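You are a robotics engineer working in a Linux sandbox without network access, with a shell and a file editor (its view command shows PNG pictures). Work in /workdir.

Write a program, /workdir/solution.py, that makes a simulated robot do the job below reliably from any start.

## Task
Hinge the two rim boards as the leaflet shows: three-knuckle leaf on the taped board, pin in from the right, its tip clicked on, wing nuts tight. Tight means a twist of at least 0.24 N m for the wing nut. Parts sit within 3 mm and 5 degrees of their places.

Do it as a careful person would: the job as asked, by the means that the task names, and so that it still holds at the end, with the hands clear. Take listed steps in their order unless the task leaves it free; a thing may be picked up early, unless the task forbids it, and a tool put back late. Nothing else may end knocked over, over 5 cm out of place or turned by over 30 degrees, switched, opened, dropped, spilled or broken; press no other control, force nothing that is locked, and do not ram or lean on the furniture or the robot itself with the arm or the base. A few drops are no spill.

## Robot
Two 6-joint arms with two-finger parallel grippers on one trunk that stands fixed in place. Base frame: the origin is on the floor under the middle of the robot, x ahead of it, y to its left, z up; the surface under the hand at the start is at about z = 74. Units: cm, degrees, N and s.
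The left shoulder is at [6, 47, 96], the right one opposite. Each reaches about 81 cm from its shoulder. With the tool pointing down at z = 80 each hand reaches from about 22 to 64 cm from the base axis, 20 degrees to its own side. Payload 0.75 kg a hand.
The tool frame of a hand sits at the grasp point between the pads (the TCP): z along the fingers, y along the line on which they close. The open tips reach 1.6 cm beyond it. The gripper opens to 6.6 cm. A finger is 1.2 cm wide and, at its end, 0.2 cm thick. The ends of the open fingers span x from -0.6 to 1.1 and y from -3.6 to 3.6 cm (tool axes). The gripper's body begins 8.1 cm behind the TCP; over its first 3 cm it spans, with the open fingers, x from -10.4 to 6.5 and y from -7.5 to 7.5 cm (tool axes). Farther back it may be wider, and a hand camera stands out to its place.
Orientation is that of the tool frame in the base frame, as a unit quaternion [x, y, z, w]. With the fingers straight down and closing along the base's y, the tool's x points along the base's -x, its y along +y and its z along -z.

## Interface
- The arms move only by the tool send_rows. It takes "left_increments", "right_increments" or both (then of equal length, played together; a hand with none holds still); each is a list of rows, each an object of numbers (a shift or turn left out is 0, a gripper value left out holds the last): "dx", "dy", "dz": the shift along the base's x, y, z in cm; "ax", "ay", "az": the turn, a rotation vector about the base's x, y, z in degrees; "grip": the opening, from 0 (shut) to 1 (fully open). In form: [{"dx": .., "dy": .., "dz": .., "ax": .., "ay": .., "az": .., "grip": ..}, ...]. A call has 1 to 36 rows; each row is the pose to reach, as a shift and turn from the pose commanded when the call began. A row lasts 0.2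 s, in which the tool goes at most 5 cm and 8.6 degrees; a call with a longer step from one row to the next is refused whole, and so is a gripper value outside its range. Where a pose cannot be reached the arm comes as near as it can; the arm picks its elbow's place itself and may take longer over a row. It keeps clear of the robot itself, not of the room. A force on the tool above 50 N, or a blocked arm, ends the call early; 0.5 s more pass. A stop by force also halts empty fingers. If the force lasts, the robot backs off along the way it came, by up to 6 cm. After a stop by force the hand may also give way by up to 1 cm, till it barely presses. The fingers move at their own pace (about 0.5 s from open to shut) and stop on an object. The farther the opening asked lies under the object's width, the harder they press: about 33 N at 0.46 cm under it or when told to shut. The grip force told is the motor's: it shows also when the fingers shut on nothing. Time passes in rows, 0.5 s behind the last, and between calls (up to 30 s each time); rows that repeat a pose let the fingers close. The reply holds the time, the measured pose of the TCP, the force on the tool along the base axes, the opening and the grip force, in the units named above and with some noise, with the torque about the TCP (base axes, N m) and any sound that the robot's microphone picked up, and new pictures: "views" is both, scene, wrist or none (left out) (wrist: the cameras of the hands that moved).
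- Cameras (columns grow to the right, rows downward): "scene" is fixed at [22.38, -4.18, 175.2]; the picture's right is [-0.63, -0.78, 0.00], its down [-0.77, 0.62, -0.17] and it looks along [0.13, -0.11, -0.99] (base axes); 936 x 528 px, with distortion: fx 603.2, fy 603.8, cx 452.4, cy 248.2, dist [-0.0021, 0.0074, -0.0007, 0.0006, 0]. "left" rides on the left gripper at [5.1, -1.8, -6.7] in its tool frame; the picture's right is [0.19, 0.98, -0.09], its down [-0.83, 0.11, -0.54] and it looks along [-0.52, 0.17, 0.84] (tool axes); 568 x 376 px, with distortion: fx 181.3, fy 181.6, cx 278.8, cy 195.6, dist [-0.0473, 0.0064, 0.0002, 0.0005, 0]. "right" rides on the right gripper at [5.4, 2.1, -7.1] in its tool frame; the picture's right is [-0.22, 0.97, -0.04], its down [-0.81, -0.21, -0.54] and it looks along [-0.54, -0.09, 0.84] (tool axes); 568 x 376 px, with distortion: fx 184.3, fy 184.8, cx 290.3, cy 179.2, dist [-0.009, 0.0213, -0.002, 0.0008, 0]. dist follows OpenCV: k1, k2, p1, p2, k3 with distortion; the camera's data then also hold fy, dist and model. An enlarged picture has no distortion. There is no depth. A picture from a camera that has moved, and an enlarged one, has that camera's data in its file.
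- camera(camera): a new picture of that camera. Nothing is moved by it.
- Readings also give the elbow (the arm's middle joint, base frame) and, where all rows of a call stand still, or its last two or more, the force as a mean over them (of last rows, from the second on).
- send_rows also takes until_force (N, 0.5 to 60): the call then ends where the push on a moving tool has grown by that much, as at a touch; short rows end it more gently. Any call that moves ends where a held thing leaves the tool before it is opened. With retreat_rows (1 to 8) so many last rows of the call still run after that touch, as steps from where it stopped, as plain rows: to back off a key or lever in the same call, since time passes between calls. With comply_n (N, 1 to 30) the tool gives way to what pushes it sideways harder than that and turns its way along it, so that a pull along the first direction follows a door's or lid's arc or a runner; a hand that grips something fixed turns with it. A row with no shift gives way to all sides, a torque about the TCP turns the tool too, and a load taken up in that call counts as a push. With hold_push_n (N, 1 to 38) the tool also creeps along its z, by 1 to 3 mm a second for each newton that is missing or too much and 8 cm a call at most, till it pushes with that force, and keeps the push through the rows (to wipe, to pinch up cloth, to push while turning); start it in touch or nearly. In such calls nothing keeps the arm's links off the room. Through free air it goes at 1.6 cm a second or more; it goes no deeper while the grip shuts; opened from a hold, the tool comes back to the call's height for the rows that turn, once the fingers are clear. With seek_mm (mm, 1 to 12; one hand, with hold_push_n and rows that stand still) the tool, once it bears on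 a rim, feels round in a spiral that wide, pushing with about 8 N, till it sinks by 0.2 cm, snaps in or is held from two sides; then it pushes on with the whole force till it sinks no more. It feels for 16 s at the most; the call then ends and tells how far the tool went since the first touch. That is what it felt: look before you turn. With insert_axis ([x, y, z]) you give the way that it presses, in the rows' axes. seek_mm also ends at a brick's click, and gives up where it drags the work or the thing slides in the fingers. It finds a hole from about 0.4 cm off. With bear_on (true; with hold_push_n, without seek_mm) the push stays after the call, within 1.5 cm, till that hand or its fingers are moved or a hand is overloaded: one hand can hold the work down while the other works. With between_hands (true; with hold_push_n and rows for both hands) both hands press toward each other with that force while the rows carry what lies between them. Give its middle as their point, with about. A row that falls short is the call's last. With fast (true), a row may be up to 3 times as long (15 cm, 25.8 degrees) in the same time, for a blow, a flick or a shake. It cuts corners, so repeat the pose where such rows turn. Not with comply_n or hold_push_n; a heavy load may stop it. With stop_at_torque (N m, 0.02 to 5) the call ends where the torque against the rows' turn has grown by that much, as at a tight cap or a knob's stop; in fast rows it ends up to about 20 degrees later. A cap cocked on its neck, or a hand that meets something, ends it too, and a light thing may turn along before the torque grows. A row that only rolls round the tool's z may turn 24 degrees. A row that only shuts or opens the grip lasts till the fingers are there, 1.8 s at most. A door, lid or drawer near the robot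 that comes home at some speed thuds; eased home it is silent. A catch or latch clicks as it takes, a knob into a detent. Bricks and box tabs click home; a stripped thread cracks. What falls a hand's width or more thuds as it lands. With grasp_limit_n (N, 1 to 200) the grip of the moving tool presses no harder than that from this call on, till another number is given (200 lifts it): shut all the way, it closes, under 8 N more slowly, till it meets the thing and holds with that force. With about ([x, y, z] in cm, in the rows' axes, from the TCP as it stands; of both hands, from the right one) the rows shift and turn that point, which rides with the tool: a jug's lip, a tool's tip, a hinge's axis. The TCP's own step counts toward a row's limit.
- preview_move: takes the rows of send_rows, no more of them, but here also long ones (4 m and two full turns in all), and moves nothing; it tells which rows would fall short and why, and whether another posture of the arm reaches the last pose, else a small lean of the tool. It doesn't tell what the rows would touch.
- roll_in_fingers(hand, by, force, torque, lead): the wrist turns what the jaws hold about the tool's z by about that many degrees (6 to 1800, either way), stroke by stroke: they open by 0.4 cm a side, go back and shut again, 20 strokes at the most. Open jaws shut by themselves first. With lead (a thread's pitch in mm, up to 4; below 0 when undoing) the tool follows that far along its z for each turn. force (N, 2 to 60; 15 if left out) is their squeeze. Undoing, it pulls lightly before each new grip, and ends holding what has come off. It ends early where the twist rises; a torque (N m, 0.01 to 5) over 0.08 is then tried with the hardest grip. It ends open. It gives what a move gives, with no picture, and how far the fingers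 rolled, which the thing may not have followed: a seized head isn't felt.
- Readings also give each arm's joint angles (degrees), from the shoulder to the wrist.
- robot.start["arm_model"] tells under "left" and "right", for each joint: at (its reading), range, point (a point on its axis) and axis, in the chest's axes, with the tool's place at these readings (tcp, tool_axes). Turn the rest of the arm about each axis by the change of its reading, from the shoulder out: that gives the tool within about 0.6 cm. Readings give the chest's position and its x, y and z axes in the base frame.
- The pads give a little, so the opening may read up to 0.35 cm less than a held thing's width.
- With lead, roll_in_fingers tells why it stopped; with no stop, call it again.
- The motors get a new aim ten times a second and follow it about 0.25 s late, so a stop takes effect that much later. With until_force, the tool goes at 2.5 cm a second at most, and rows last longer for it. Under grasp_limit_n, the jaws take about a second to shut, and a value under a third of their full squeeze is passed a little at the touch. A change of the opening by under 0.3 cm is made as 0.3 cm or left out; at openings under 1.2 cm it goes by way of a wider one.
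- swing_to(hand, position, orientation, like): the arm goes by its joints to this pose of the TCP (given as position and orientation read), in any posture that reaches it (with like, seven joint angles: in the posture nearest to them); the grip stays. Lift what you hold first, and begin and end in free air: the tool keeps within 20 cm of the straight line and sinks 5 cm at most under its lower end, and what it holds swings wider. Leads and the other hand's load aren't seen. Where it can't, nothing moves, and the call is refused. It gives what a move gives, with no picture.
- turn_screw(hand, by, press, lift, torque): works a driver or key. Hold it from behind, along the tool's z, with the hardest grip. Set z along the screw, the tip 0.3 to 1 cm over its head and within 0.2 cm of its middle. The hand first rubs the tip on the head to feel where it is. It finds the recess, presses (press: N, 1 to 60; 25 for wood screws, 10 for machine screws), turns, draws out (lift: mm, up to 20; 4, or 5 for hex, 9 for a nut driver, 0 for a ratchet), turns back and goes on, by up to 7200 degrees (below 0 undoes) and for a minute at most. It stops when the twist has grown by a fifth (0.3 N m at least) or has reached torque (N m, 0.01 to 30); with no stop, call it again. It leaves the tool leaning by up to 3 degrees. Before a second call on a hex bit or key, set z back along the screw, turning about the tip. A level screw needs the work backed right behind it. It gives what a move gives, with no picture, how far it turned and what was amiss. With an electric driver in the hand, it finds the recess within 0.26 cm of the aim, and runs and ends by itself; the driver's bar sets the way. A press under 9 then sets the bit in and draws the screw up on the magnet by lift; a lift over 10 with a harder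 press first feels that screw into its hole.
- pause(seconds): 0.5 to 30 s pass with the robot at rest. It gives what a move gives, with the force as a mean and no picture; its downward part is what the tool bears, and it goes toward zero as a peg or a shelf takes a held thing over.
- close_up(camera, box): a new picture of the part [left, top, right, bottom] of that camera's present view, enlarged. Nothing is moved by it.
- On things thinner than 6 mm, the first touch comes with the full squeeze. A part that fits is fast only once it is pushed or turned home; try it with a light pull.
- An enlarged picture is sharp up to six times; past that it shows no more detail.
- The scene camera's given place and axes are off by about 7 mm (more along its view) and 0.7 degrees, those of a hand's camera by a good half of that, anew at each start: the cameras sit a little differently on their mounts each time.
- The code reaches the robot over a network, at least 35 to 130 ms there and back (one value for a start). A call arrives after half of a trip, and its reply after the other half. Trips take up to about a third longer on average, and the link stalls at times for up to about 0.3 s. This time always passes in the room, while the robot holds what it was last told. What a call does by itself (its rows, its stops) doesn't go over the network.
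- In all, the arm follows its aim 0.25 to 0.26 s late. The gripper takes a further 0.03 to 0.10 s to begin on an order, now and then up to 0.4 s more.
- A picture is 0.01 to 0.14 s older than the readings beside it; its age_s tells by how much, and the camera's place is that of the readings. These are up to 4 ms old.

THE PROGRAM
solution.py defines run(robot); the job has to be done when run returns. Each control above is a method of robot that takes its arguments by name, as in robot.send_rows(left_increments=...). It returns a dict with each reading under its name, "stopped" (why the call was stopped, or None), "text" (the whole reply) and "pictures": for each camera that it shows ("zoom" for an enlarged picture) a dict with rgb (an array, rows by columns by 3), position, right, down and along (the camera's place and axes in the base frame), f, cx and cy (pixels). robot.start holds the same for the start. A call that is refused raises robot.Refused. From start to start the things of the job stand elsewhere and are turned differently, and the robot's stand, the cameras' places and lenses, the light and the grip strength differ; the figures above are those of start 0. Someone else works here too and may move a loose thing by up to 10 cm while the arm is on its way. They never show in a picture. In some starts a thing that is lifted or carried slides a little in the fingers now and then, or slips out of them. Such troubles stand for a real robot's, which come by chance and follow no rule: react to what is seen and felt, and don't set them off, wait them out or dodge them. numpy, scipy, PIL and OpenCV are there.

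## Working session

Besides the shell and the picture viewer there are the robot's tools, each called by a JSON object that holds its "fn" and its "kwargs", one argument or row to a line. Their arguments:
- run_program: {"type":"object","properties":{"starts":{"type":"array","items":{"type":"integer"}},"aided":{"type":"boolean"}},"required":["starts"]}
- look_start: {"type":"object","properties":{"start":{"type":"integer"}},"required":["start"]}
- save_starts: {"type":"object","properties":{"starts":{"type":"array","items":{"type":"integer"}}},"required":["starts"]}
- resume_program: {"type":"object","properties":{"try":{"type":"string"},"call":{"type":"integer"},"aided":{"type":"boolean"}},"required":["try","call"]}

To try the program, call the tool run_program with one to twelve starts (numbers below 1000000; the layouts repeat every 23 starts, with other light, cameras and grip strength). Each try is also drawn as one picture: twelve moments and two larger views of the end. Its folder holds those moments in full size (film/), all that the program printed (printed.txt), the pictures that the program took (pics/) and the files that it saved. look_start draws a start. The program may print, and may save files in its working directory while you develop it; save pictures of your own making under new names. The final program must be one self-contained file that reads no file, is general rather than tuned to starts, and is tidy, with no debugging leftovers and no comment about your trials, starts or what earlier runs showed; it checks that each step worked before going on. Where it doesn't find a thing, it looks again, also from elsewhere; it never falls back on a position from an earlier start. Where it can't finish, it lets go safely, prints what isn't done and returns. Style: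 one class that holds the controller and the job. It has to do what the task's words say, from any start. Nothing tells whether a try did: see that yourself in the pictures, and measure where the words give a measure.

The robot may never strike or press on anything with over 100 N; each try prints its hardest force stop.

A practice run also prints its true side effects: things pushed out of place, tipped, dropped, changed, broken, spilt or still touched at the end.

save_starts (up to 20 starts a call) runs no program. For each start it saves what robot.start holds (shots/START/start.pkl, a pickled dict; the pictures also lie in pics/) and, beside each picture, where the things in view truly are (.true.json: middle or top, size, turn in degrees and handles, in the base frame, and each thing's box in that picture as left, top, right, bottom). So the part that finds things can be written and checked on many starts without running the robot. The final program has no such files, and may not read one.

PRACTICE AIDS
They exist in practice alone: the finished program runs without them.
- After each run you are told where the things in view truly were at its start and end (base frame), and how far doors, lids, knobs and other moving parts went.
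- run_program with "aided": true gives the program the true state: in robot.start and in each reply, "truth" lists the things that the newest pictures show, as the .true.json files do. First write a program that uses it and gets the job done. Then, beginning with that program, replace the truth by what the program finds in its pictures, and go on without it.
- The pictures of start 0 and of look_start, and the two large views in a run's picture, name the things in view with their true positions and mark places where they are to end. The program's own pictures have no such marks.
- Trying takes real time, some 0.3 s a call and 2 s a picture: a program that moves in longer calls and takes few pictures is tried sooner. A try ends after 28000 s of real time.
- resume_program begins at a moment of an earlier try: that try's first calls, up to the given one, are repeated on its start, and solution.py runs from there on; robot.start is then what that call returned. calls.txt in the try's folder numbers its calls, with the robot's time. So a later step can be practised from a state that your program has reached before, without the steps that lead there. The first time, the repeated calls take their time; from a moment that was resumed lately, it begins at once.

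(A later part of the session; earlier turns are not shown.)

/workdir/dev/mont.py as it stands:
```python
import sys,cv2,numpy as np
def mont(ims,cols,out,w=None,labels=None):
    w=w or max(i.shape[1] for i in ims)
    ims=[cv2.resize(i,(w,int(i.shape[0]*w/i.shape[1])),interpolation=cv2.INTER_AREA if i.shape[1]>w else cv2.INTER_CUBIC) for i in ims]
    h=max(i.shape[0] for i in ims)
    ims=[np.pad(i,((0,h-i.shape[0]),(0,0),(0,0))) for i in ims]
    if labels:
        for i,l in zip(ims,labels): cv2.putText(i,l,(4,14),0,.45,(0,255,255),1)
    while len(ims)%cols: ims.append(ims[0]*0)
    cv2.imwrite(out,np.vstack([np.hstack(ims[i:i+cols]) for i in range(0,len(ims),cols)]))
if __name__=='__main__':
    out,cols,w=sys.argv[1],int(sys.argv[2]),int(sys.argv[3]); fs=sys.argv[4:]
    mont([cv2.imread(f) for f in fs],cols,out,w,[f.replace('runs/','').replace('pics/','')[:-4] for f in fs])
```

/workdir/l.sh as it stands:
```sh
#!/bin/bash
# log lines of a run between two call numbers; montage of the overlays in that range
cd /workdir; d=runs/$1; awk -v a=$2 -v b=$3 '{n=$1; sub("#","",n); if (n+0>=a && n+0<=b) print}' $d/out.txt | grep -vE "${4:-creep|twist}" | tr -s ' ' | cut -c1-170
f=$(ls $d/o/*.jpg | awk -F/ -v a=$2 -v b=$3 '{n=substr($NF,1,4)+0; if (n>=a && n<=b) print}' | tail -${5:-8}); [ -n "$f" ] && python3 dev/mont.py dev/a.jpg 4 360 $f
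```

```bash
cd /workdir; for d in runs/04[5-9]* runs/05*; do n=$(grep -c "pin start failed" $d/out.txt); m=$(grep "pin short" $d/out.txt | awk '{printf "%s ", $4}'); o=$(grep -c "OFFER FAILED pin" $d/out.txt); [ -n "$m" -o "$n" != 0 ] && echo "$d fail=$n offerfail=$o short=$m"; done; sed -n 123,200p runs/054_start174/out.txt | tr -s ' ' | sed 's/creep //' | cut -c1-70 | paste - - | cut -c1-130; sed -n 1880,1892p runs/054_start174/out.txt | cut -c1-200
```

```text
runs/045_start119 fail=0 offerfail=0 short=4.216 
runs/045_start120 fail=1 offerfail=0 short=0.007 0.029 
runs/045_start122 fail=0 offerfail=0 short=-0.068 
runs/045_start123 fail=0 offerfail=0 short=0.696 
runs/045_start127 fail=0 offerfail=0 short=-0.02 
runs/045_start135 fail=0 offerfail=0 short=-0.134 
runs/049_start139 fail=0 offerfail=0 short=1.343 
runs/049_start140 fail=0 offerfail=0 short=0.033 
runs/049_start144 fail=0 offerfail=0 short=0.028 
runs/049_start145 fail=0 offerfail=0 short=0.014 
runs/049_start147 fail=0 offerfail=0 short=0.038 
runs/049_start148 fail=0 offerfail=0 short=0.022 
runs/049_start151 fail=0 offerfail=0 short=0.016 
runs/049_start156 fail=0 offerfail=0 short=-0.005 
runs/054_start152 fail=0 offerfail=0 short=0.007 
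runs/054_start153 fail=0 offerfail=0 short=0.032 0.022 
runs/054_start154 fail=0 offerfail=0 short=-0.047 
runs/054_start155 fail=0 offerfail=0 short=-0.008 
runs/054_start157 fail=0 offerfail=0 short=0.116 
runs/054_start159 fail=0 offerfail=0 short=-0.071 
runs/054_start160 fail=0 offerfail=0 short=0.003 
runs/054_start163 fail=0 offerfail=0 short=0.039 
runs/054_start167 fail=0 offerfail=0 short=-0.049 
runs/054_start174 fail=1 offerfail=0 short=0.03 
#248 pin check 0.752 [ 0.29 -0.1 0.04 0.11 -0.03 -0.14] [-0.01 -0.01 0	#250 1.812 [-0.14 0.02 -0.22] 0.0
#251 1.801 [-0.15 0.02 -0.23] 0.007	#252 1.674 [-0.15 0.02 -0.27] 0.0
#253 1.485 [-0.08 0.01 -0.31] 0.0	#254 1.441 [-0.04 0.01 -0.31] 0.061
#255 1.355 [-0.01 0. -0.32] 0.0	#256 1.276 [-0.03 0. -0.36] 0.0
#257 1.228 [-0.05 0.01 -0.29] 0.0	#258 1.133 [ 0.04 -0.01 -0.17] 0.0
#259 1.169 [ 0.06 -0.01 0.03] 0.03	#260 1.174 [ 0.09 -0.01 0.18] 0.06
#261 1.108 [ 0.05 -0.01 0.15] 0.039	#262 0.991 [-0.18 0.03 0.05] 0.0
#263 0.893 [-0.06 0.01 0.03] 0.0	#264 0.885 [-0.05 0.01 0.03] 0.013
#265 0.828 [ 0.02 -0. 0.08] 0.05	#266 0.828 [ 0.02 -0. 0.08] 0.08
#267 0.826 [ 0.03 -0. 0.05] 0.106	#268 0.816 [ 0.01 -0. 0.04] 0.236
#269 0.81 [-0.03 0. 0.07] 0.375	#270 0.81 [-0.03 0. 0.06] 0.405
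#271 0.81 [-0.03 0. 0.06] 0.435	#272 0.815 [-0.03 0. 0.08] 0.465
#273 0.799 [-0.03 0. 0.11] 0.591	#274 0.795 [-0.05 0.01 0.1 ] 0.615
#275 0.796 [-0.05 0.01 0.11] 0.645	#276 0.793 [-0.06 0.01 0.1 ] 0.671
#277 0.795 [-0.09 0.01 0.1 ] 0.821	#277 NOTE pin start failed
#277 0.805 [-0.09 0.01 0.1 ] 0.0	#278 0.805 [-0.09 0.01 0.1 ] 0.3
#279 0.801 [-0.1 0.01 0.12] 0.591	#280 0.725 [ 0.2 -0.03 0.3 ] 0.74
#281 0.667 [ 0.35 -0.05 0.42] 0.924	#282 0.382 [ 0.45 -0.06 0.63] 0.654
#283 0.077 [ 0.4 -0.06 0.67] 0.343	#284 0.024 [ 0.43 -0.06 0.7 ] 0.333
#284 1.576 [ 0.43 -0.06 0.95] 0.0	#285 1.717 [ 0.27 -0.04 0.9 ] 0.03
#286 1.755 [ 0.32 -0.05 0.93] 0.06	#287 1.857 [ 0.27 -0.04 0.94] 0.09
#288 1.809 [ 0.18 -0.03 0.77] 0.24	#289 1.845 [ 0.09 -0.01 0.7 ] 0.27
#290 1.719 [-0.01 0. 0.51] 0.3	#291 1.771 [ 0.01 -0. 0.57] 0.33
#292 1.704 [-0.13 0.02 0.4 ] 0.48	#293 1.704 [-0.12 0.02 0.37] 0.51
#294 1.595 [-0.11 0.02 0.07] 0.54	#295 1.491 [-0.01 0. 0.04] 0.399
#296 1.495 [ 0.09 -0.01 0.08] 0.549	#297 1.495 [ 0.09 -0.01 0.08] 0.579
#298 1.424 [ 0.05 -0.01 -0.05] 0.475	#299 1.424 [ 0.05 -0.01 -0.05] 0.505
#300 1.318 [-0.04 0.01 -0.21] 0.443	#301 1.178 [-0.2 0.03 -0.35] 0.192
#302 1.07 [-0.08 0.01 -0.36] 0.008	#303 1.058 [-0.1 0.01 -0.37] 0.012
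#304 0.924 [ 0. -0. -0.42] 0.0	#305 0.787 [ 0.04 -0.01 -0.45] 0.0
#306 0.77 [-0.04 0.01 -0.48] 0.0	#307 0.689 [-0.05 0.01 -0.51] 0.0
#308 0.497 [-0.04 0.01 -0.63] 0.0	#309 0.456 [-0.09 0.01 -0.55] 0.0
#310 0.353 [ 0. -0. -0.44] 0.0	#311 0.289 [-0.09 0.01 -0.36] 0.0
#312 0.23 [-0.15 0.02 -0.35] 0.032	#313 0.148 [-0.19 0.03 -0.37] 0.0
#314 0.024 [-0.21 0.03 -0.33] 0.0	#314 8.433 [-0.21 0.03 -0.58] 0.0
#315 8.296 [-0.2 0.03 -0.57] 0.0	#316 8.217 [-0.22 0.03 -0.55] 0.0
#317 8.208 [-0.22 0.03 -0.46] 0.012	#318 7.998 [ 0.15 -0.02 -0.02] 0.0
#319 7.989 [ 0.32 -0.05 0.15] 0.014	#320 7.981 [ 0.35 -0.05 0.17] 0.026
#321 7.901 [ 0.33 -0.05 0.17] 0.0	#322 7.646 [ 0.04 -0.01 0.1 ] 0.0
        ^^^^^^^^^^^^^^^^^^^^^^^^^^^^^^^^^^^^^^^^^^^^^^^^^^^^^^^^^^^^^^^^^^
  File "solution.py", line 2041, in f
    try: o=getattr(s._r,name)(**kw)
           ~~~~~~~~~~~~~~~~~~^^^^^^
           ~~~~~~~~~~~~^^
Refused: it found no way there; nothing moved
Stopped: it found no way there; nothing moved.
Not done: tip clicked on; far left wing nut tight; far right wing nut tight; near left wing nut tight; near right wing nut tight; pin's head home
#2107 END 3 t 2426.6 real 2915
```

```bash
cd /workdir; sed -n 1850,1880p runs/054_start174/out.txt | cut -c1-220 | grep -v '\^\^'; grep -n "def pin_shape" -A12 src/20_shapes.py; for d in runs/045* runs/049* runs/054*; do awk '/pin check/{f=1; s=""} f&&/creep/&&$3<1.05{print FILENAME, $0; f=0}' $d/out.txt; done | tr -s ' ' | sed 's/runs.//; s/.out.txt//' | paste - -
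```

```text
#2096 squeeze [24. 24.] [-0.03 -0.32  0.  ] [0.11 1.28 0.21] [-10.  33.   5.] [ -2. -13.   7.]
#2097 squeeze [26. 26.] [-0.04 -0.32  0.03] [0.11 1.29 0.21] [-14.  37.   0.] [  2. -11.   9.]
#2098 squeeze [28. 28.] [ 0.06 -0.42  0.26] [0.1  1.3  0.19] [-12.  35.   2.] [ -5. -23.   8.]
#2099 squeeze [30. 30.] [ 0.19 -0.53  0.33] [0.08 1.31 0.18] [-6. 31.  4.] [  1. -19.  10.]
  #2100 ['left hand out of reach, approached as far as the arm can: row 1 (row 1: the arm would meet the other arm; short by 0.8 cm and 1.0 degrees)']
  REFUSED swing_to it found no way there; nothing moved
Traceback (most recent call last):
  File "solution.py", line 2020, in run
    self.assemble()
  File "solution.py", line 2011, in assemble
    if not any(step() for _ in range(4)):
  File "solution.py", line 2011, in <genexpr>
    if not any(step() for _ in range(4)):
  File "solution.py", line 1828, in fit_tip
    tip = self.let_go(arm, 0.6)
  File "solution.py", line 1504, in let_go
    self.grip(arm, width + 0.1)
  File "solution.py", line 785, in grip
    self.take_aim(arm)
  File "solution.py", line 655, in take_aim
    self.state = self.robot.swing_to(
                 ~~~~~~~~~~~~~~~~~~~^
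89:def pin_shape(size):
90-    """Origin under the head, z towards the point."""
91-    shaft = lathe([(0.285, 0), (0.285, PIN_LENGTH - 0.52), (0.215, PIN_LENGTH - 0.15),
92-                   (0.11, PIN_LENGTH)])
93-    return make_shape(size, [cap_body(), shaft], point=PIN_LENGTH - 0.6)
94-
95-
96-def tip_shape(size):
97-    """Origin in the mouth of the bore, z out of it."""
98-    return make_shape(size, [cap_body()])
99-
100-
101-def nut_shape(size):
045_start119 #229 creep 0.903 [0.02 0. 0.04] 0.0	045_start120 #265 creep 0.911 [0.01 0. 0.04] 0.0
045_start120 #407 creep 1.031 [0.03 0. 0.03] 0.006	045_start122 #228 creep 1.032 [-0.04 -0.01 0.04] 0.0
045_start123 #450 creep 1.007 [0.03 0. 0.05] 0.0	045_start127 #453 creep 0.946 [ 0.07 -0.01 0.03] 0.0
045_start135 #365 creep 1.047 [-0.01 0. 0.04] 0.0	049_start139 #366 creep 1.014 [ 0.18 -0.05 0.02] 0.0
049_start140 #229 creep 0.973 [0.02 0. 0.01] 0.0	049_start144 #463 creep 0.965 [-0.06 0.04 0.03] 0.0
049_start145 #253 creep 0.985 [0.11 0.02 0.05] 0.0	049_start147 #235 creep 0.995 [-0. -0. -0.01] 0.0
049_start148 #228 creep 1.0 [-0.05 -0.01 0.01] 0.0	049_start151 #268 creep 0.992 [ 0.03 -0. 0.01] 0.0
049_start156 #386 creep 1.021 [ 0.05 -0.01 0.03] 0.0	054_start152 #222 creep 0.906 [-0.16 -0.02 -0.36] 0.0
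054_start153 #483 creep 1.015 [ 0.02 0. -0.11] 0.0	054_start153 #601 creep 1.034 [0.01 0. 0.02] 0.0
054_start154 #333 creep 1.018 [ 0.02 -0. -0.07] 0.0	054_start155 #300 creep 0.926 [-0.38 0.08 -0.42] 0.0
054_start157 #281 creep 1.023 [-0.01 0. 0.06] 0.0	054_start159 #322 creep 0.999 [ 0.08 -0.02 0.06] 0.0
054_start160 #399 creep 0.936 [-0.05 -0. 0. ] 0.0	054_start163 #225 creep 1.034 [-0.04 -0. -0.02] 0.0
054_start167 #362 creep 0.909 [-0.01 0.01 -0.01] 0.0	054_start174 #262 creep 0.991 [-0.18 0.03 0.05] 0.0
```

```bash
cd /workdir; for r in "054_start152 212 232" "054_start155 290 310" "054_start153 474 500"; do set -- $r; echo == $1; awk -v a=$2 -v b=$3 '{n=$1; sub("#","",n); if (n+0>=a && n+0<=b) print}' runs/$1/out.txt | tr -s ' ' | sed 's/creep //' | cut -c1-60 | paste - - - | cut -c1-170; done; grep -nE "pin|standoff|locate tip" runs/054_start153/out.txt | cut -c1-130 | head -30
```

```text
== 054_start152
#212 1.611 [0.1 0.01 0.1 ] 0.03	#213 1.622 [0.09 0.01 0.09] 0.06	#214 1.432 [ 0.02 0. -0.11] 0.0
#215 1.442 [ 0.02 0. -0.1 ] 0.03	#216 1.432 [ 0.01 0. -0.11] 0.06	#217 1.308 [-0.14 -0.01 -0.32] 0.0
#218 1.187 [-0.02 -0. -0.32] 0.0	#219 1.147 [-0.02 -0. -0.32] 0.0	#220 1.097 [-0.03 -0. -0.35] 0.0
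#221 1.069 [-0.13 -0.01 -0.4 ] 0.0	#222 0.906 [-0.16 -0.02 -0.36] 0.0	#223 0.886 [-0.2 -0.02 -0.38] 0.0
#224 0.888 [-0.25 -0.02 -0.35] 0.03	#225 0.688 [ 0.03 0. -0.12] 0.0	#226 0.528 [ 0.13 0.01 -0.05] 0.0
#227 0.517 [ 0.11 0.01 -0.04] 0.007	#228 0.514 [0.16 0.02 0.08] 0.031	#229 0.492 [0.06 0.01 0.15] 0.019
#230 0.328 [0.07 0.01 0.13] 0.0	#231 0.321 [0.06 0.01 0.14] 0.015	#232 0.314 [0.06 0.01 0.12] 0.032
== 054_start155
#290 1.627 [ 0.07 -0.02 -0.04] 0.0	#291 1.609 [ 0.09 -0.02 -0.04] 0.0	#292 1.464 [ 0.19 -0.04 -0.11] 0.0
#293 1.452 [ 0.21 -0.04 -0.15] 0.005	#294 1.378 [ 0.07 -0.01 -0.21] 0.0	#295 1.34 [-0.02 0. -0.24] 0.0
#296 1.257 [-0.12 0.03 -0.29] 0.0	#297 1.233 [-0.19 0.04 -0.3 ] 0.0	#298 1.105 [-0.27 0.06 -0.35] 0.0
#299 1.052 [-0.37 0.08 -0.43] 0.0	#300 0.926 [-0.38 0.08 -0.42] 0.0	#301 0.889 [-0.34 0.07 -0.3 ] 0.0
#302 0.895 [-0.24 0.05 -0.15] 0.03	#303 0.896 [-0.17 0.04 -0.08] 0.06	#304 0.889 [-0.16 0.04 -0.06] 0.209
#305 0.886 [-0.11 0.02 0.02] 0.233	#306 0.876 [-0.07 0.01 0.07] 0.243	#307 0.869 [-0.03 0.01 0.1 ] 0.26
#308 0.871 [-0.02 0. 0.11] 0.41	#309 0.868 [-0.04 0.01 0.13] 0.437	#310 0.87 [-0.05 0.01 0.16] 0.467
== 054_start153
#474 1.561 [-0.01 -0. -0.16] 0.0	#475 1.512 [ 0. 0. -0.07] 0.0	#476 1.512 [ 0. 0. -0.07] 0.03
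#477 1.512 [ 0. 0. -0.07] 0.06	#478 1.355 [0.01 0. 0.09] 0.0	#479 1.274 [0.04 0. 0.13] 0.0
#480 1.274 [0.04 0. 0.13] 0.03	#481 1.207 [-0.06 -0.01 0.1 ] 0.0	#482 1.148 [-0.03 -0. -0.05] 0.032
#483 1.015 [ 0.02 0. -0.11] 0.0	#484 0.955 [ 0.05 0. -0.01] 0.0	#485 0.791 [-0.03 -0. -0.15] 0.0
#486 0.742 [-0.01 -0. 0.01] 0.0	#487 0.656 [-0.04 -0. 0.08] 0.0	#488 0.626 [ 0.02 0. -0.05] 0.0
#489 0.461 [0.08 0.01 0. ] 0.0	#490 0.381 [-0.04 -0. 0. ] 0.0	#491 0.264 [-0.07 -0.01 -0.01] 0.0
#492 0.264 [-0.07 -0.01 -0.01] 0.03	#493 0.18 [0. 0. 0.05] 0.0	#494 0.074 [-0.05 -0. -0. ] 0.0
#495 -0.014 [ 0.06 0.01 -0.16] 0.0	#495 9.26 [ 0.06 0.01 -0.16] 0.0	#496 9.19 [-0.06 -0.01 -0.15] 0.0
#497 9.181 [-0. -0. -0.05] 0.013	#498 8.783 [-0.01 -0. 0.06] 0.0	#499 8.741 [0.01 0. 0.06] 0.0
#500 8.775 [-0.02 -0. -0.05] 0.03		
3:#99 SURVEY [('leaf3', 0.73, 38.0, 30.0), ('leaf2', 0.66, 51.0, 31.0), ('pin', 0.83, 32.0, 10.0), ('nut', 0.89, 48.0, -9.0), ('nu
83:#194 sight pin 0.805 [ 0.01 -0.1   0.4   4.22 -1.37  1.26] h 1.159 [-1.   -0.    0.04] 1.0
84:#194 plan pin 11.53 left 1.51 34.433 None
85:#196 sight pin 0.953 [ 0.04  0.14 -0.07 -0.43  0.11 -0.1 ] h 1.089 [-1.   -0.    0.03] 1.0
100:#213 sight pin 0.876 [-0.17 -0.05 -0.16 -2.64  0.81  0.18] h 0.928 [-1.   -0.   -0.01] 1.0
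101:#213 plan pin 12.127 left 1.51 37.497 None
102:#215 sight pin 0.935 [ 0.09  0.13  0.2  -0.49  0.17 -0.29] h 1.128 [-1.   -0.   -0.02] 1.0
117:#232 sight pin 0.835 [-0.08 -0.04  0.18 -0.06  0.06  0.74] h 1.305 [-1.    0.   -0.02] 1.0
118:#232 plan pin 11.778 left 1.51 38.048 None
119:#234 sight pin 0.966 [ 0.05  0.06  0.09  0.22 -0.06 -0.22] h 1.395 [-1.    0.   -0.02] 1.0
140:#257 sight pin 0.85 [-0.11  0.09 -0.25  2.52 -0.72  0.31] h 1.142 [-1.    0.    0.03] 1.0
141:#257 plan pin 12.629 left 1.51 35.312 None
142:#259 sight pin 0.961 [ 0.01  0.07  0.09 -0.42  0.14 -0.26] h 1.232 [-1.    0.    0.02] 1.0
163:#283 sight pin 0.855 [-0.23 -0.12 -0.   -3.82  1.05  1.47] h 1.23 [-1.    0.   -0.05] 1.0
164:#283 plan pin 13.833 left 1.51 37.913 None
165:#286 sight pin 0.965 [ 0.01  0.08 -0.02  1.81 -0.52 -0.39] h 1.213 [-1.   -0.   -0.02] 1.0
190:#314 sight pin 0.874 [-0.1   0.01 -0.17  0.51 -0.11  1.89] h 1.048 [-1.    0.   -0.01] 1.0
191:#314 plan pin 15.431 left 1.51 35.514 None
192:#317 sight pin 0.94 [ 0.05  0.18  0.21  0.73 -0.23 -0.28] h 1.259 [-1. -0.  0.] 1.0
218:#345 sight pin 0.866 [ 0.01  0.06 -0.07 -0.22  0.04  0.94] h 1.19 [-1. -0.  0.] 1.0
219:#345 plan pin 13.949 left 1.51 34.973 None
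220:#347 sight pin 0.91 [ 0.    0.13  0.04  0.87 -0.2  -0.13] h 1.233 [-1.   -0.    0.02] 1.0
248:#378 sight pin 0.861 [-0.16  0.15  0.08 -0.38  0.11  0.61] h 1.309 [-1.   -0.    0.01] 1.0
249:#378 plan pin 13.767 left 1.51 40.959 None
250:#381 sight pin 0.925 [-0.05  0.08 -0.17 -0.07  0.01 -0.23] h 1.142 [-1.   -0.    0.01] 1.0
263:#396 sight pin 0.809 [ 0.15  0.05  0.32 -0.61  0.16  1.  ] h 1.466 [-1. -0. -0.] 1.0
264:#396 plan pin 16.253 left 1.51 9.82 (array([38.16, 23.25, 74.86]), 92, 8)
265:#398 sight pin 0.958 [-0.02  0.18 -0.02 -0.05 -0.03 -0.03] h 1.445 [-1. -0. -0.] 1.0
276:#411 load pin 1.37 0.895 [-0.01  0.02 -0.03 -0.08 -0.49 -0.44]
285:#426 sight pin 0.881 [ 0.05  0.12 -0.36  1.37 -2.31 -0.38] h 0.45 [-1.   -0.01 -0.07] 1.0
```

```bash
cd /workdir; ./l.sh 054_start153 455 560 "creep|twist" 8 | cut -c1-150
```

```text
#456 locate leaf3 [ 0. -0.01 -0.01 0.01 0. -0.02] 0.198
#457 NOTE aim off right [-0.29 -0.35 1.8 -0.31 -0.01 0.42]
#459 locate board [ 0.22 -0.04 -0.01 -0.07 -0.66 -0.27] 0.854
#462 pin check 0.507 [-0.22 0.03 0. 0.07 0.66 0.27] [-0. 0. -0. -3.4 -0.17 -1.42]
#467 pin check 0.499 [-0.22 0.03 0. 0.07 0.66 0.27] [ 0.01 0. -0. 2.9 0.18 1.45]
#539 pin short 0.032
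#544 locate tip [ -0.05 -0.14 -0.5 6.68 -60.36 -2.22] 0.487
#547 sight pin 0.648 [-0.4 -0.09 -0.18 -1.3 -0.09 -1.88] h 5.055 [-0.88 -0.47 -0.03] 1.0
#547 plan pin 11.064 left 1.51 42.055 None
#550 sight pin 0.694 [-0.36 -0.28 -0.94 5.1 0.34 2.29] h 4.11 [-0.88 -0.47 0.06] 1.0
#552 sight pin 0.866 [-0.19 0.11 0.47 -5.55 -1.22 13.16] h 4.581 [-0.88 -0.47 -0.04] 1.0
#552 plan pin 14.74 left 1.51 37.654 None
#554 sight pin 0.756 [ 0.14 -0.34 -0.18 -0.3 -0.08 -0.39] h 4.398 [-0.88 -0.47 -0.05] 1.0
```

```bash
cd /workdir; ls runs/054_start153/o | awk '$0>"0450" && $0<"0548"' | tr '\n' ' '; d=runs/054_start153/o; python3 dev/mont.py dev/a.jpg 4 400 $(ls $d/* | awk -F/ '$NF>"0453" && $NF<"0468"') $d/0544*
```

```text
0451_load.jpg 0454_load.jpg 0455_loc.jpg 0456_loc.jpg 0458_loc.jpg 0459_loc.jpg 0460_pin.jpg 0461_pin.jpg 0462_pin.jpg 0465_pin.jpg 0466_pin.jpg 0467_pin.jpg 0544_loc.jpg 0547_pin.jpg 
```

View /workdir/dev/a.jpg

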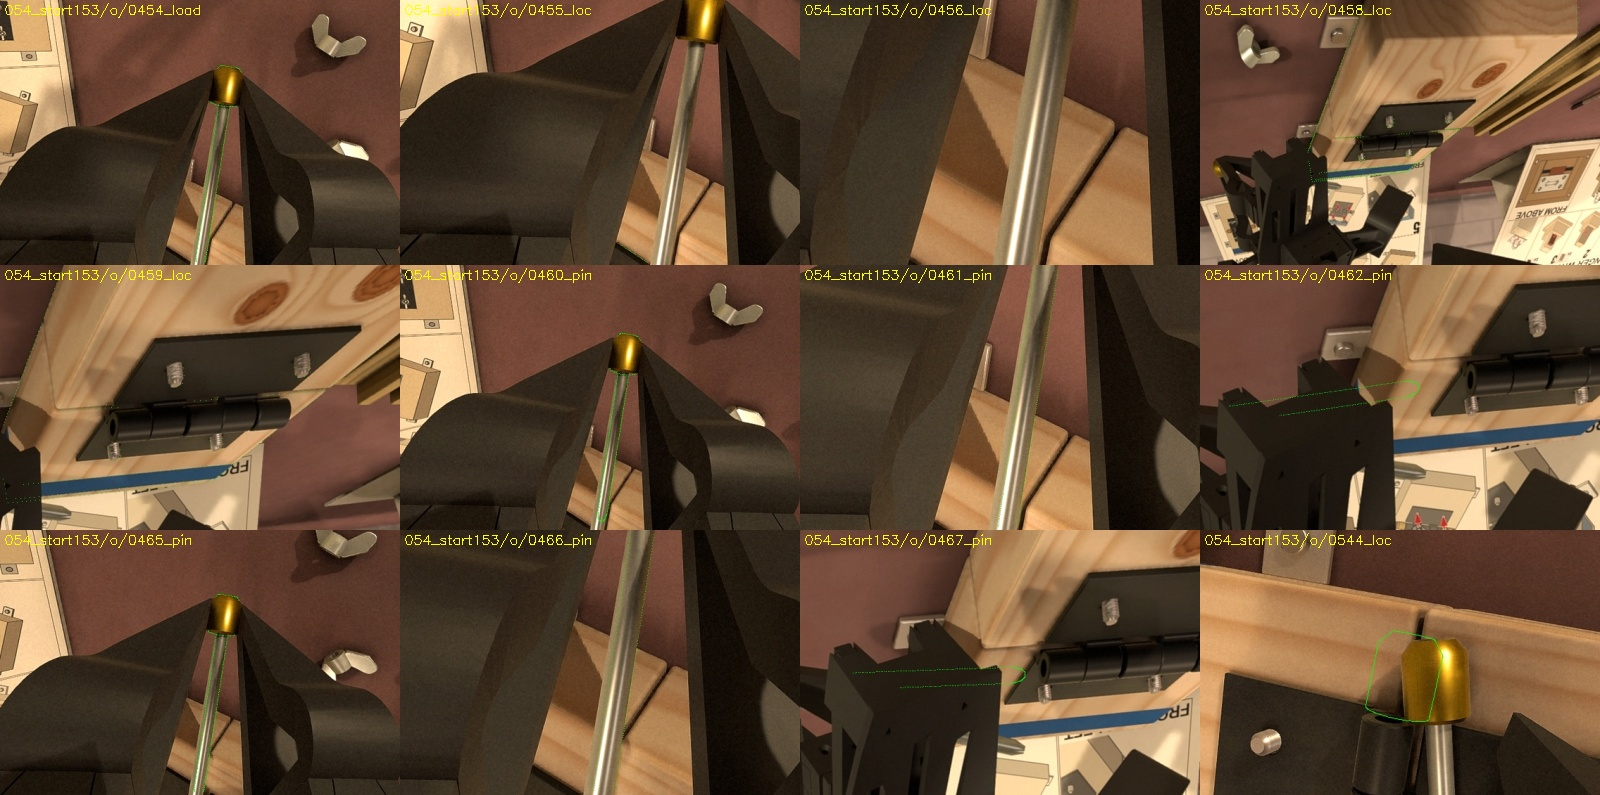

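```bash
cd /workdir; cat src/15_kin.py; sed -n 1,40p src/20_shapes.py; sed -n 115,203p src/20_shapes.py
```

```text
# ---------------------------------------------------------------- kinematics
# Joints: waist, shoulder, elbow, forearm roll, wrist pitch, wrist roll.

UPPER_ARM = np.array([6.0, 0.0, 30.0])
FOREARM, HAND = 30.0, 19.98
JOINT_LOW = np.array([-120, -60, 28, -150, 12, -168])
JOINT_HIGH = np.array([120, 64, 150, 150, 118, 168])
STIFFNESS = np.radians([125, 265, 250, 78, 108, 14.4])  # N m per degree
SHOULDER, ROLL = np.eye(6)[[1, 5]]


def forward(shoulder, q):
    return (shift(*shoulder) @ turn(z=q[0]) @ turn(y=q[1]) @ shift(*UPPER_ARM) @ turn(y=q[2] - 90)
            @ shift(FOREARM) @ turn(x=q[3]) @ turn(y=q[4]) @ turn(x=q[5]) @ shift(HAND)
            @ turn(y=90))


def inverse(shoulder, pose):
    """Joint angles for tool poses, elbow up and wrist bent forward; NaN out of reach."""
    x, y, z = np.moveaxis(pose[..., :3, 3] - HAND * pose[..., :3, 2] - shoulder, -1, 0)
    span, upper = np.sqrt(x * x + y * y + z * z), norm(UPPER_ARM)
    span = np.where((span > 5) & (span < upper + FOREARM), span, np.nan)
    waist, rise = np.arctan2(y, x), np.arcsin(z / span)
    at_shoulder, at_wrist = (np.arccos((a * a + span * span - b * b) / (2 * a * span))
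                             for a, b in ((upper, FOREARM), (FOREARM, upper)))
    lean = np.arctan2(UPPER_ARM[2], UPPER_ARM[0]) - rise - at_shoulder
    droop = at_wrist - rise
    ahead = np.stack([np.cos(droop) * np.cos(waist), np.cos(droop) * np.sin(waist),
                      -np.sin(droop)], axis=-1)
    aside = np.stack([-np.sin(waist), np.cos(waist), 0 * waist], axis=-1)
    m = np.stack([ahead, aside, np.cross(ahead, aside)], axis=-2) @ pose[..., :3, :3]
    return np.degrees(np.stack([
        waist, lean, np.pi / 2 + droop - lean, np.arctan2(m[..., 1, 2], -m[..., 2, 2]),
        np.arccos(np.clip(m[..., 0, 2], -1, 1)), np.arctan2(m[..., 0, 1], -m[..., 0, 0])], axis=-1))


def joint_room(q):
    """How far joint angles stay inside their working ranges; negative outside."""
    return np.nan_to_num(np.minimum(q - JOINT_LOW, JOINT_HIGH - q).min(axis=-1), nan=-90)


def jacobian(shoulder, q, point=(0, 0, 0)):
    """Shift of a point of the tool, and the tool's turn, per degree of each joint."""
    pose, *moved = (forward(shoulder, q + 0.01 * e) @ shift(*point) for e in np.eye(7, 6, -1))
    return np.array([gap(pose, other) for other in moved]).T / 0.01


def arm_balls(shoulder, q):
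    """Centres and radii of balls that enclose an arm."""
    tool = forward(shoulder, q)
    elbow = apply(shift(*shoulder) @ turn(z=q[0]) @ turn(y=q[1]), UPPER_ARM)
    hand = apply(tool, [(0, 0, -HAND), (0, 4, -10), (0, -4, -10), (-7, 0, -11), (3, 0, -8),
                        (0, 0, -3)])
    centres = np.vstack([np.linspace(shoulder, elbow, 6), np.linspace(elbow, hand[0], 6), hand])
    return centres, np.r_[[6.0] * 13, 4.5, 4.5, 4.5, 4.0, 4.0]


def pointing(point, bearing, tilt, roll=0.0):
    """Tool pose at a point, its fingers tilted from straight down towards a bearing."""
    return shift(*point) @ turn(z=bearing) @ turn(y=180 - tilt) @ turn(z=roll)


# ---------------------------------------------------------------- shapes
# Dimensions are those of a kit of size 1; the size of the kit at hand is measured.
# Board frame: origin on the top at the middle of the seam, x towards the tape, z up.

BOARD = np.array([10.9, 6.95, 3.7])
STUD_X, STUD_Y, STUD_HEIGHT = 3.38, 2.87, 0.95
PLATE = 0.27
AXIS_HEIGHT = 0.87
HINGE_END = 4.35
PIN_LENGTH = 10.0
CAP_LENGTH, CAP_RADIUS = 1.78, 0.735
NUT_SPAN, PITCH = 3.2, 0.1
OPEN = 6.6
TRUNK_FRONT, TRUNK_TOP = 19.5, 83.5  # the low part of the robot that lies between its arms
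FORK_WIDE, FORK_SNUG, FORK_PLAY = 1.9, 1.3, 32  # openings round a nut's hub, and the free turn
FINGER_END = np.array([0.34, 0.0, 1.57])
NAMES = {"leaf3": "three-knuckle leaf", "leaf2": "two-knuckle leaf", "pin": "pin",
         "tip": "pin tip", "nut": "wing nut"}
# Each kind of part, how many there are, and the least score at which one counts as seen.
KIT = {"leaf3": (1, 0.4), "leaf2": (1, 0.4), "pin": (1, 0.55), "nut": (4, 0.45), "tip": (1, 0.55)}
ALIKE = {"leaf3": "leaf2", "leaf2": "leaf3", "tip": "pin"}  # what else may be taken for a part
MOST_LAG = 6.9  # degrees by which a joint may trail its command without counting as blocked
REGRIP = 4.0  # what a put-down costs in a plan
# Twists in N m, well above the 0.24 asked for, since the readings include friction. A nut counts
# as tight once it has withstood the first, or three times the second where the fingers slip off.
TIGHT, FIRM = 0.6, 0.45


def solid(points):
    """A convex body: its corners and its face planes."""
    hull = ConvexHull(points)
    return hull.points[hull.vertices], np.unique(hull.equations.round(6), axis=0)


def box(xs, ys, zs):
    return np.array([(x, y, z) for x in xs for y in ys for z in zs], float)


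def ring(radius, z, centre=(0.0, 0.0)):


def make_part(kind, pose, score=1.0):
    """A thing that has been seen; unseen counts how often a hand about to take it missed it."""
    return SimpleNamespace(kind=kind, pose=pose, score=score, rolled=False, unseen=0)


def stances(kind, size):
    """The ways a part rests on a level surface, with its middle over the origin."""
    if kind == "nut":
        poses = [shift(-0.8, 0, 0.635) @ turn(y=90), np.eye(4)]
    elif kind == "tip":
        poses = [shift(CAP_LENGTH / 2, 0, CAP_RADIUS) @ turn(y=90), turn(y=180)]
    elif kind == "pin":
        poses = [shift(-4, 0, CAP_RADIUS) @ turn(y=92)]
    else:
        poses = [shift(-2.2)]
    return [shift(*pose[:3, 3] * (size - 1)) @ pose for pose in poses]


def spins(kind):
    """Turns of a part that leave it looking the same."""
    return np.array([turn(z=z) for z in range(0, 360, 12 if kind in ("pin", "tip") else 360)])


def spun_like(kind, pose, other):
    """Of the poses in which a part looks the same, the one nearest to another pose."""
    m = pose[:3, :3].T @ other[:3, :3]
    period = {"pin": 0.1, "tip": 0.1, "nut": 180}.get(kind, 360)
    return pose @ turn(z=period * round(heading((m[0, 0] + m[1, 1], m[1, 0] - m[0, 1])) / period))


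def corners_of(shape):
    return np.vstack([corners for corners, _ in shape.solids])


def grips_for(kind, size):
    """Ways to hold a part: the tool's poses in the part's frame, the widths, and costs."""
    rows = []

    def add(centre, frame, width, leans, bites, cost=0.0):
        for lean, flip, (aside, depth) in product(leans, (0, 180), bites):
            pose = (shift(*size * np.array(centre)) @ frame @ turn(y=180 + lean) @ turn(z=flip)
                    @ shift(*(aside, 0, depth) - FINGER_END))
            rows.append((pose, width * size, cost + 0.5 * abs(aside) + 0.5 * (bites[0][1] - depth)))

    if kind == "nut":
        add((0, 0, 1.2), turn(), NUT_SPAN, range(-130, 131, 10),
            [(0, 0.7), (0, 0.4), (0.3, 0.3), (-0.3, 0.3)])
    elif kind in ("pin", "tip"):
        add((0, 0, -0.95), turn(), 2 * CAP_RADIUS, range(50, 181 if kind == "tip" else 136, 5),
            [(0, 0.45), (0, 0.3)])
        if kind == "tip":
            add((0, 0, -0.95), turn(), 2 * CAP_RADIUS, np.r_[50:71:5, 110:161:5], [(0, 0.1)], 1.5)
    else:
        leans = np.arange(-45, 46, 7.5)
        if kind == "leaf3":
            add((0, 0, AXIS_HEIGHT), turn(), 1.62, leans, [(0, 0.1)])
        else:
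            add((0, 0, AXIS_HEIGHT), turn(), 5.15, leans, [(0, -0.17)])
        for y, cant in product([0] if kind == "leaf3" else [-1.765, 1.765], (0, -15, -30, -42)):
            add((0, y, AXIS_HEIGHT), turn(y=cant) @ turn(z=90), 1.2, range(-30, 31, 15),
                [(0, 0.5)], 12.0)
        inner = -0.6 if kind == "leaf3" else 0.72
        for side, cant in product((1, -1), (0, -8, 8)):
            add(((inner + 4.95) / 2, side * 3.6, 0.1 - 0.03 * abs(cant)), turn(y=cant) @ turn(z=90),
                4.95 - inner, side * np.arange(20, 56, 5), [(0, 0.35)], 16 + abs(cant) / 4)
    poses, widths, costs = map(np.array, zip(*rows))
    return SimpleNamespace(poses=poses, widths=widths, costs=costs)


def push_poses():
    """Tool poses in which a side of the shut fingers bears on the origin along z, and costs."""
    faces = ((0, 11, (0.92, 0)), (180, 20, (-0.32, 0)), (-90, 24, (0.3, 0.36)), (90, 24, (0.3, -0.36)))
    rows = [(spin @ turn(y=270 + slope + lean) @ turn(z=roll + skew) @ shift(-x, -y, -1.17),
             (lean / 10) ** 2 + (skew / 12) ** 2)
            for spin, (roll, slope, (x, y)), lean, skew
            in product(spins("tip"), faces, (-6, 0, 6, 12), (-12, 0, 12))]
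    return map(np.array, zip(*rows))


def hand_points(width):
    """Outermost points of the fingers, for one or many openings, and of the hand's body."""
    end, root = box((-0.17, 0.84), [0.2], [1.57]), box((-2.6, 2.1), [3.1], [-5])
    finger = np.vstack([end * (1, 0, 1), *np.linspace(end, root, 9)])
    finger = finger + np.multiply.outer(width, [[0, 0.5, 0]])
    body = np.vstack([box((-10.4, -6), (-2.5, 2.5), [-8.8]), box((-3, 3), (-7.5, 7.5), [-8.1]),
                      box([6.5], (-3, 3), [-6]), box((-4, 4), (-4, 4), [-18])])
    return np.concatenate([finger, finger * (1, -1, 1)], axis=-2), body
```

```bash
cd /workdir; cat src/50_find.py
```

```text
    def align_scene(self):
        """Correct the scene camera's place, so that it agrees with the hands about the boards."""
        for arm in self.arms:
            self.park(arm)
        view, seen, _, support = self.sight_board(None, True)
        if support > 0.45:
            seen = self.refit([view], self.shapes["board"], shift(*seen[:3, 3])
                              @ turn(z=heading(seen[:, 0])), [1, 1, 1, 0.01, 0.01, 1])[0]
            self.scene_pose = self.board @ inv(seen) @ self.scene_pose
        self.table = self.board[2, 3] - BOARD[2] * self.size

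    # ------------------------------------------------------------ finding the parts

    def middle(self, kind, pose):
        corners = corners_of(self.shapes[kind])
        return apply(pose, (corners.min(axis=0) + corners.max(axis=0)) / 2)

    def over_board(self, spot, margin):
        return (np.abs(apply(inv(self.board), spot)) < BOARD * self.size + margin)[:2].all()

    def like_table(self, rgb):
        light = np.log((rgb.sum(axis=-1) + 10) / (self.table_colour.sum() + 10))
        alike = norm(hue(rgb) - hue(self.table_colour), axis=-1) < 0.16 + 0.12 * np.abs(light)
        return alike & (light < 0.55) & (light > -0.9)

    def map_table(self, views, hidden_cells):
        """Mark the cells in which pictures by one camera show the bare table."""
        grid = GRID + UP * self.table
        x, y, _ = np.moveaxis(apply(inv(self.board), grid), 2, 0)
        around = (x > -19) & (x < 9) & (np.abs(y) < 20) & ((np.abs(y) > 9) | (x < -12))
        tops = [(image, covered & ~hidden_cells)
                for image, covered in (from_above(view, grid, CELL) for view in views)]
        colours = [image[covered & around] for image, covered in tops]
        if sum(map(len, colours)):
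            self.table_colour = np.median(np.vstack(colours), axis=0)
            for image, covered in tops:
                self.bare |= covered & self.like_table(image) & (norm(edge_field(image), axis=2) < 0.3)

    def likeness(self, view, kind, pose):
        """How well the colour within an outline suits the part, from -1 to 1."""
        colour = colour_of(view, self.shapes[kind], pose)
        brassy = (-hue(colour).sum() - 0.9) / 0.4
        dark = (110 - colour.mean()) / 30
        return np.clip({"pin": brassy, "tip": brassy, "nut": -brassy}.get(kind, min(dark, -brassy)), -1, 1)

    def candidates(self, view, kind, spot, radius, keep):
        """Places near a spot where a part may lie, by its outline and its colours."""
        step, cell, lifts = {"nut": (12, 0.12, [0]), "tip": (15, 0.12, [0]),
                             "pin": (4, 0.2, [0.7, 0])}.get(kind, (6, 0.22, [1.8, 0]))
        found, back = [], inv(self.board)
        levels = [self.table + lift for lift in lifts]
        if (self.loose or self.fitted) and self.over_board(spot, radius / 2):
            levels.append(self.board[2, 3] + 0.1)
        for level, stance in product(levels, stances(kind, self.size)):
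            poses = [shift(*spot[:2], level) @ turn(z=yaw) @ stance for yaw in range(0, 360, step)]
            for score, pose in search(view, self.shapes[kind], poses, radius, cell, keep, radius > 2):
                middle, aloft = self.middle(kind, pose), level > self.board[2, 3]
                (x, y, _), = seen = apply(back, [middle])
                covered = hidden(seen, (back @ view.pose)[:3, 3], self.shapes["board"].solids[:1], 0)[0]
                if covered or aloft != self.over_board(middle, 0) or not -30 < x < 13 + 7 * (abs(y) > 12):
                    continue
                merit = self.likeness(view, kind, pose)
                if kind in ("pin", "tip"):
                    alone = lookup(self.bare, ring(2.3, 0) + apply(pose, (0, 0, -0.9))).mean()
                    merit = min(merit, 2 * alone - 0.7 * (kind == "tip"))
                found.append(make_part(kind, pose, score + 0.15 * merit))
        return sorted(found, key=lambda part: -part.score)

    def survey(self):
        """Map the table anew with all three cameras, and look for the parts that are missing."""
        for arm in self.arms:
            self.park(arm)
        shots = [(self.photo(None, spot, 18), spot)
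                 for spot in box((36, 60), (-40, -16, 8, 32), [self.table])]
        shade = [self.shaded(arm, self.joints(arm), GRID + UP * self.table) for arm in self.arms]
        self.bare[:] = False
        self.map_table([view for view, _ in shots], shade[0] | shade[1])
        for arm in self.arms:
            views = []
            for x, y in ((3, 24), (-15, 19), (-17, 2), (0, 8)):
                spot = apply(self.board, (x, arm.side * y, 0))[:2] + self.random.uniform(-2, 2, 2)
                spot = np.r_[spot, self.table]
                if self.look_at(arm, spot, 17):
                    views.append(self.photo(arm, spot, 16))
                    shots.append((views[-1], spot))
            self.map_table(views, np.False_)
            self.park(arm)
        missing = {kind: count - sum(part.kind == kind for part in self.loose + self.fitted)
                   for kind, (count, _) in KIT.items()}
        found = {kind: [part for view, spot in shots for part in self.candidates(view, kind, spot, 13, 10)]
                 for kind in KIT if missing[kind] > 0}
        for kind, parts in found.items():
            for part, (ghost, spot) in product(parts, self.ghosts):
                near = norm((spot - self.middle(kind, part.pose))[:2]) < (1 if kind in ("nut", "tip") else 3)
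                part.score -= 0.12 * (ghost == kind and near)
            for part in sorted(parts, key=lambda part: -part.score):
                if missing[kind] and part.score > KIT[kind][1] and not self.explained(part):
                    self.loose.append(part)
                    missing[kind] -= 1
        log('SURVEY', [(p.kind, round(float(p.score), 2), *self.middle(p.kind, p.pose)[:2].round().tolist()) for p in self.loose])  # DEV
        self.chart()

    def explained(self, part):
        """Whether a candidate is where another part lies; small ones may lie on the leaves."""
        middle, small = self.middle(part.kind, part.pose), part.kind in ("nut", "tip")
        outlines = (apply(other.pose, corners_of(self.shapes[other.kind]))
                    for other in self.loose + self.fitted[2 * small:])
        return any(lookup(grown(footprint(points), 0.4), middle) for points in outlines)

    def chart(self, without=None, leeway=0.0):
        """Heights that the fingers must clear, and the wider ones for the hand and for travel.

        Whatever is not bare table counts as clutter, the taller the farther behind the boards.
        Round the part that is left out, leeway makes these guesses less cautious.
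        """
        clutter = ~self.bare
        heights = np.full(clutter.shape, self.table, np.float32)
        things = self.loose + self.fitted + [make_part(kind, self.board) for kind in ("board", "brackets")]
        for thing in things:
            shape = self.shapes[thing.kind]
            clutter &= ~grown(footprint(apply(thing.pose, corners_of(shape))),
                              1.4 + leeway * (thing is without))
            for body in shape.solids if thing is not without else ():
                heights = np.maximum(heights, roof(thing.pose, *body))
        clutter = grown(~grown(~clutter, 0.6), 0.6)
        bold = leeway and leeway * (norm(GRID[..., :2] - without.pose[:2, 3], axis=2) < 16)
        behind = apply(inv(self.board), GRID)[..., 0] - 11 - 2 * bold
        self.heights = np.maximum(heights, np.float32(self.table + 2.0 * clutter))
        tall = np.float32(self.table + clutter * (3.2 - 0.5 * bold + np.clip(2 * behind, 0, 13)))
        tall[GRID[..., 0] < TRUNK_FRONT] = TRUNK_TOP
        self.ceiling = grown(np.maximum(heights, tall), 1.6) + 0.9

    def find(self, kind):
        for attempt in range(4):
            known = [part for part in self.loose if part.kind == kind]
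            if known:
                return known[0]
            if attempt == 1:
                self.ghosts = []
            if attempt < 3:
                self.survey()
        raise RuntimeError(f"no loose {NAMES[kind]} was found")

    def forget(self, part):
        self.loose = [other for other in self.loose if other is not part]

    def note_rest(self, part):
        """A leaf or pin that lay above the table leaves its rest there, which may look like the table."""
        lowest = apply(part.pose, corners_of(self.shapes[part.kind]))[:, 2].min()
        if part.kind not in ("nut", "tip") and lowest > self.table + 0.3:
            distance = norm((GRID - self.middle(part.kind, part.pose))[..., :2], axis=2)
            self.rests |= distance < (4 if part.kind == "pin" else 6)

    def viewpoints(self, arm, spot, distances):
        """Poses in which a hand's camera sees a spot, their costs, and the rays to the camera."""
        bearing = heading(spot - arm.shoulder)
        poses = np.array([pointing(spot, bearing + swing, tilt, roll) @ shift(-x * distance, 0, -distance)
                          for swing, tilt, roll, x, distance in product(
                              (0, -25, 25), range(0, 61, 10), range(-150, 181, 30), (0, 0.3), distances)])
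        rays = apply(poses, [arm.mount[:3, 3]])[:, 0] - spot
        return poses, self.pose_costs(arm, poses, OPEN, UP), rays

    def look_at(self, arm, spot, distance):
        """Point an open hand at a spot, so that its camera sees it from above."""
        poses, costs, rays = self.viewpoints(arm, spot, [distance])
        costs += 3 * norm(rays[:, :2], axis=1) / np.abs(rays[:, 2]) + self.random.uniform(0, 0.5, len(costs))
        if np.isinf(costs.min()):
            return False
        self.park(self.other(arm))
        return self.travel(arm, poses[costs.argmin()], grip=OPEN)

    def confirm(self, part):
        """Look at a part from close by; if it is not there, look round for it and close in again."""
        def seen(arm, distance, radius):
            return (self.look_at(arm, self.middle(part.kind, part.pose), distance)
                    and self.sight(arm, part, radius))

        arms = sorted(self.arms, key=lambda arm: norm(part.pose[:3, 3] - arm.shoulder) + 12 * arm.parked)
        return any(seen(arm, 8, 1.5) or seen(arm, 14, 7) and seen(arm, 8, 1.5) for arm in arms)

    def sight(self, arm, part, radius):
        """Measure where a loose part lies, looking up to radius from where it was."""
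        extent = norm(np.ptp(corners_of(self.shapes[part.kind]), axis=0)) / 2
        view = self.photo(arm, self.middle(part.kind, part.pose), extent + radius + 0.5)
        support, pose = self.recognise(view, part, radius)
        log('sight', part.kind, support, gap(part.pose, pose), 'h', pose[2, 3] - self.table, pose[2, :3], self.likeness(view, part.kind, pose)); show(view, [(self.shapes[part.kind], pose)], part.kind)  # DEV
        if support > 0.58:
            part.pose, part.rolled = self.resting(part.kind, pose, view), abs(pose[2, 1]) > 0.12
        return support > 0.58

    def recognise(self, view, part, radius):
        """The best fit of a part near its last pose, level or else leaning: support and pose."""
        kind, shape = part.kind, self.shapes[part.kind]
        twins = [self.middle(kind, other.pose) for other in self.loose + self.fitted
                 if other.kind in (kind, ALIKE.get(kind)) and other is not part]

        def rated(guess, *settings):
            pose, _, support = self.refit([view], shape, guess, *settings)
            if any(norm((self.middle(kind, pose) - twin)[:2]) < 1.3 for twin in twins):
                support = 0
            if kind == "pin":
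                head = self.refit([view], self.shapes["tip"], pose, [0.05] * 6, (4, 3))[2]
                support = np.sqrt(support * head)
            climb = abs(self.middle(kind, pose) - self.middle(kind, part.pose))[2] > 2.5
            support += 0.1 * (self.likeness(view, kind, pose) - 1 - climb)
            return support, spun_like(kind, pose, part.pose)

        guesses = [part.pose] + [pose for _, pose in search(view, shape, [
            nudged(part.pose, np.r_[0, 0, 0, 0, 0, yaw]) for yaw in (0, -4, 4)], radius, 0.1)]
        guesses += [other.pose for other
                    in self.candidates(view, kind, self.middle(kind, part.pose), radius, 2)[:3]]
        guesses += [guess @ shift(z=-CAP_LENGTH * self.size) @ turn(x=180) for guess in guesses
                    if kind == "tip" and abs(guess[2, 2]) < 0.5]
        variants = {"nut": (turn(z=-18), turn(z=18)), "pin": (shift(z=-0.3), shift(z=0.3))}.get(kind, ())
        fits = [rated(guess @ variant, [0.3, 0.3, 0.3, 3, 3, 8])
                for guess in guesses for variant in (turn(), *variants)]
        centre = shift(*self.middle(kind, turn()))
        for attempt in range(48):
            fits.sort(key=lambda fit: -fit[0])
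            if fits[0][0] > 0.78:
                break
            lean = self.random.normal(0, [0.15, 0.15, 0.3, 14, 14, 5])
            guess = nudged(fits[attempt % 2][1] @ centre, lean) @ inv(centre)
            support, pose = rated(guess, [0.5, 0.5, 0.5, 10, 10, 10], (24, 16, 10, 6, 4, 3, 3))
            if -0.5 < apply(pose, corners_of(shape))[:, 2].min() - self.table < 5.5:
                fits.append((support - 0.05, pose))
        return max(fits, key=lambda fit: fit[0])

    def resting(self, kind, pose, view):
        """A seen pose set down on the surface under it, along the line of sight.

        A nut that has rolled on to a wing is taken nearly level, one finger down at that wing.
        """
        if kind not in ("nut", "tip"):
            return pose
        lowest = apply(pose, corners_of(self.shapes[kind]))[:, 2].min()
        ray = pose[:3, 3] - view.pose[:3, 3]
        above = lowest - (self.board[2, 3] if self.over_board(pose[:3, 3], 0) else self.table)
        if -1.5 < above < 0.45:
            pose = shift(*ray * (np.clip(0.3 * above, -0.05, 1) - above) / ray[2]) @ pose
        if abs(pose[2, 2]) < 0.7:
            pose = pose @ turn(z=0.7 * wrapped(heading(pose[2, :2]), 180))
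        return pose
```

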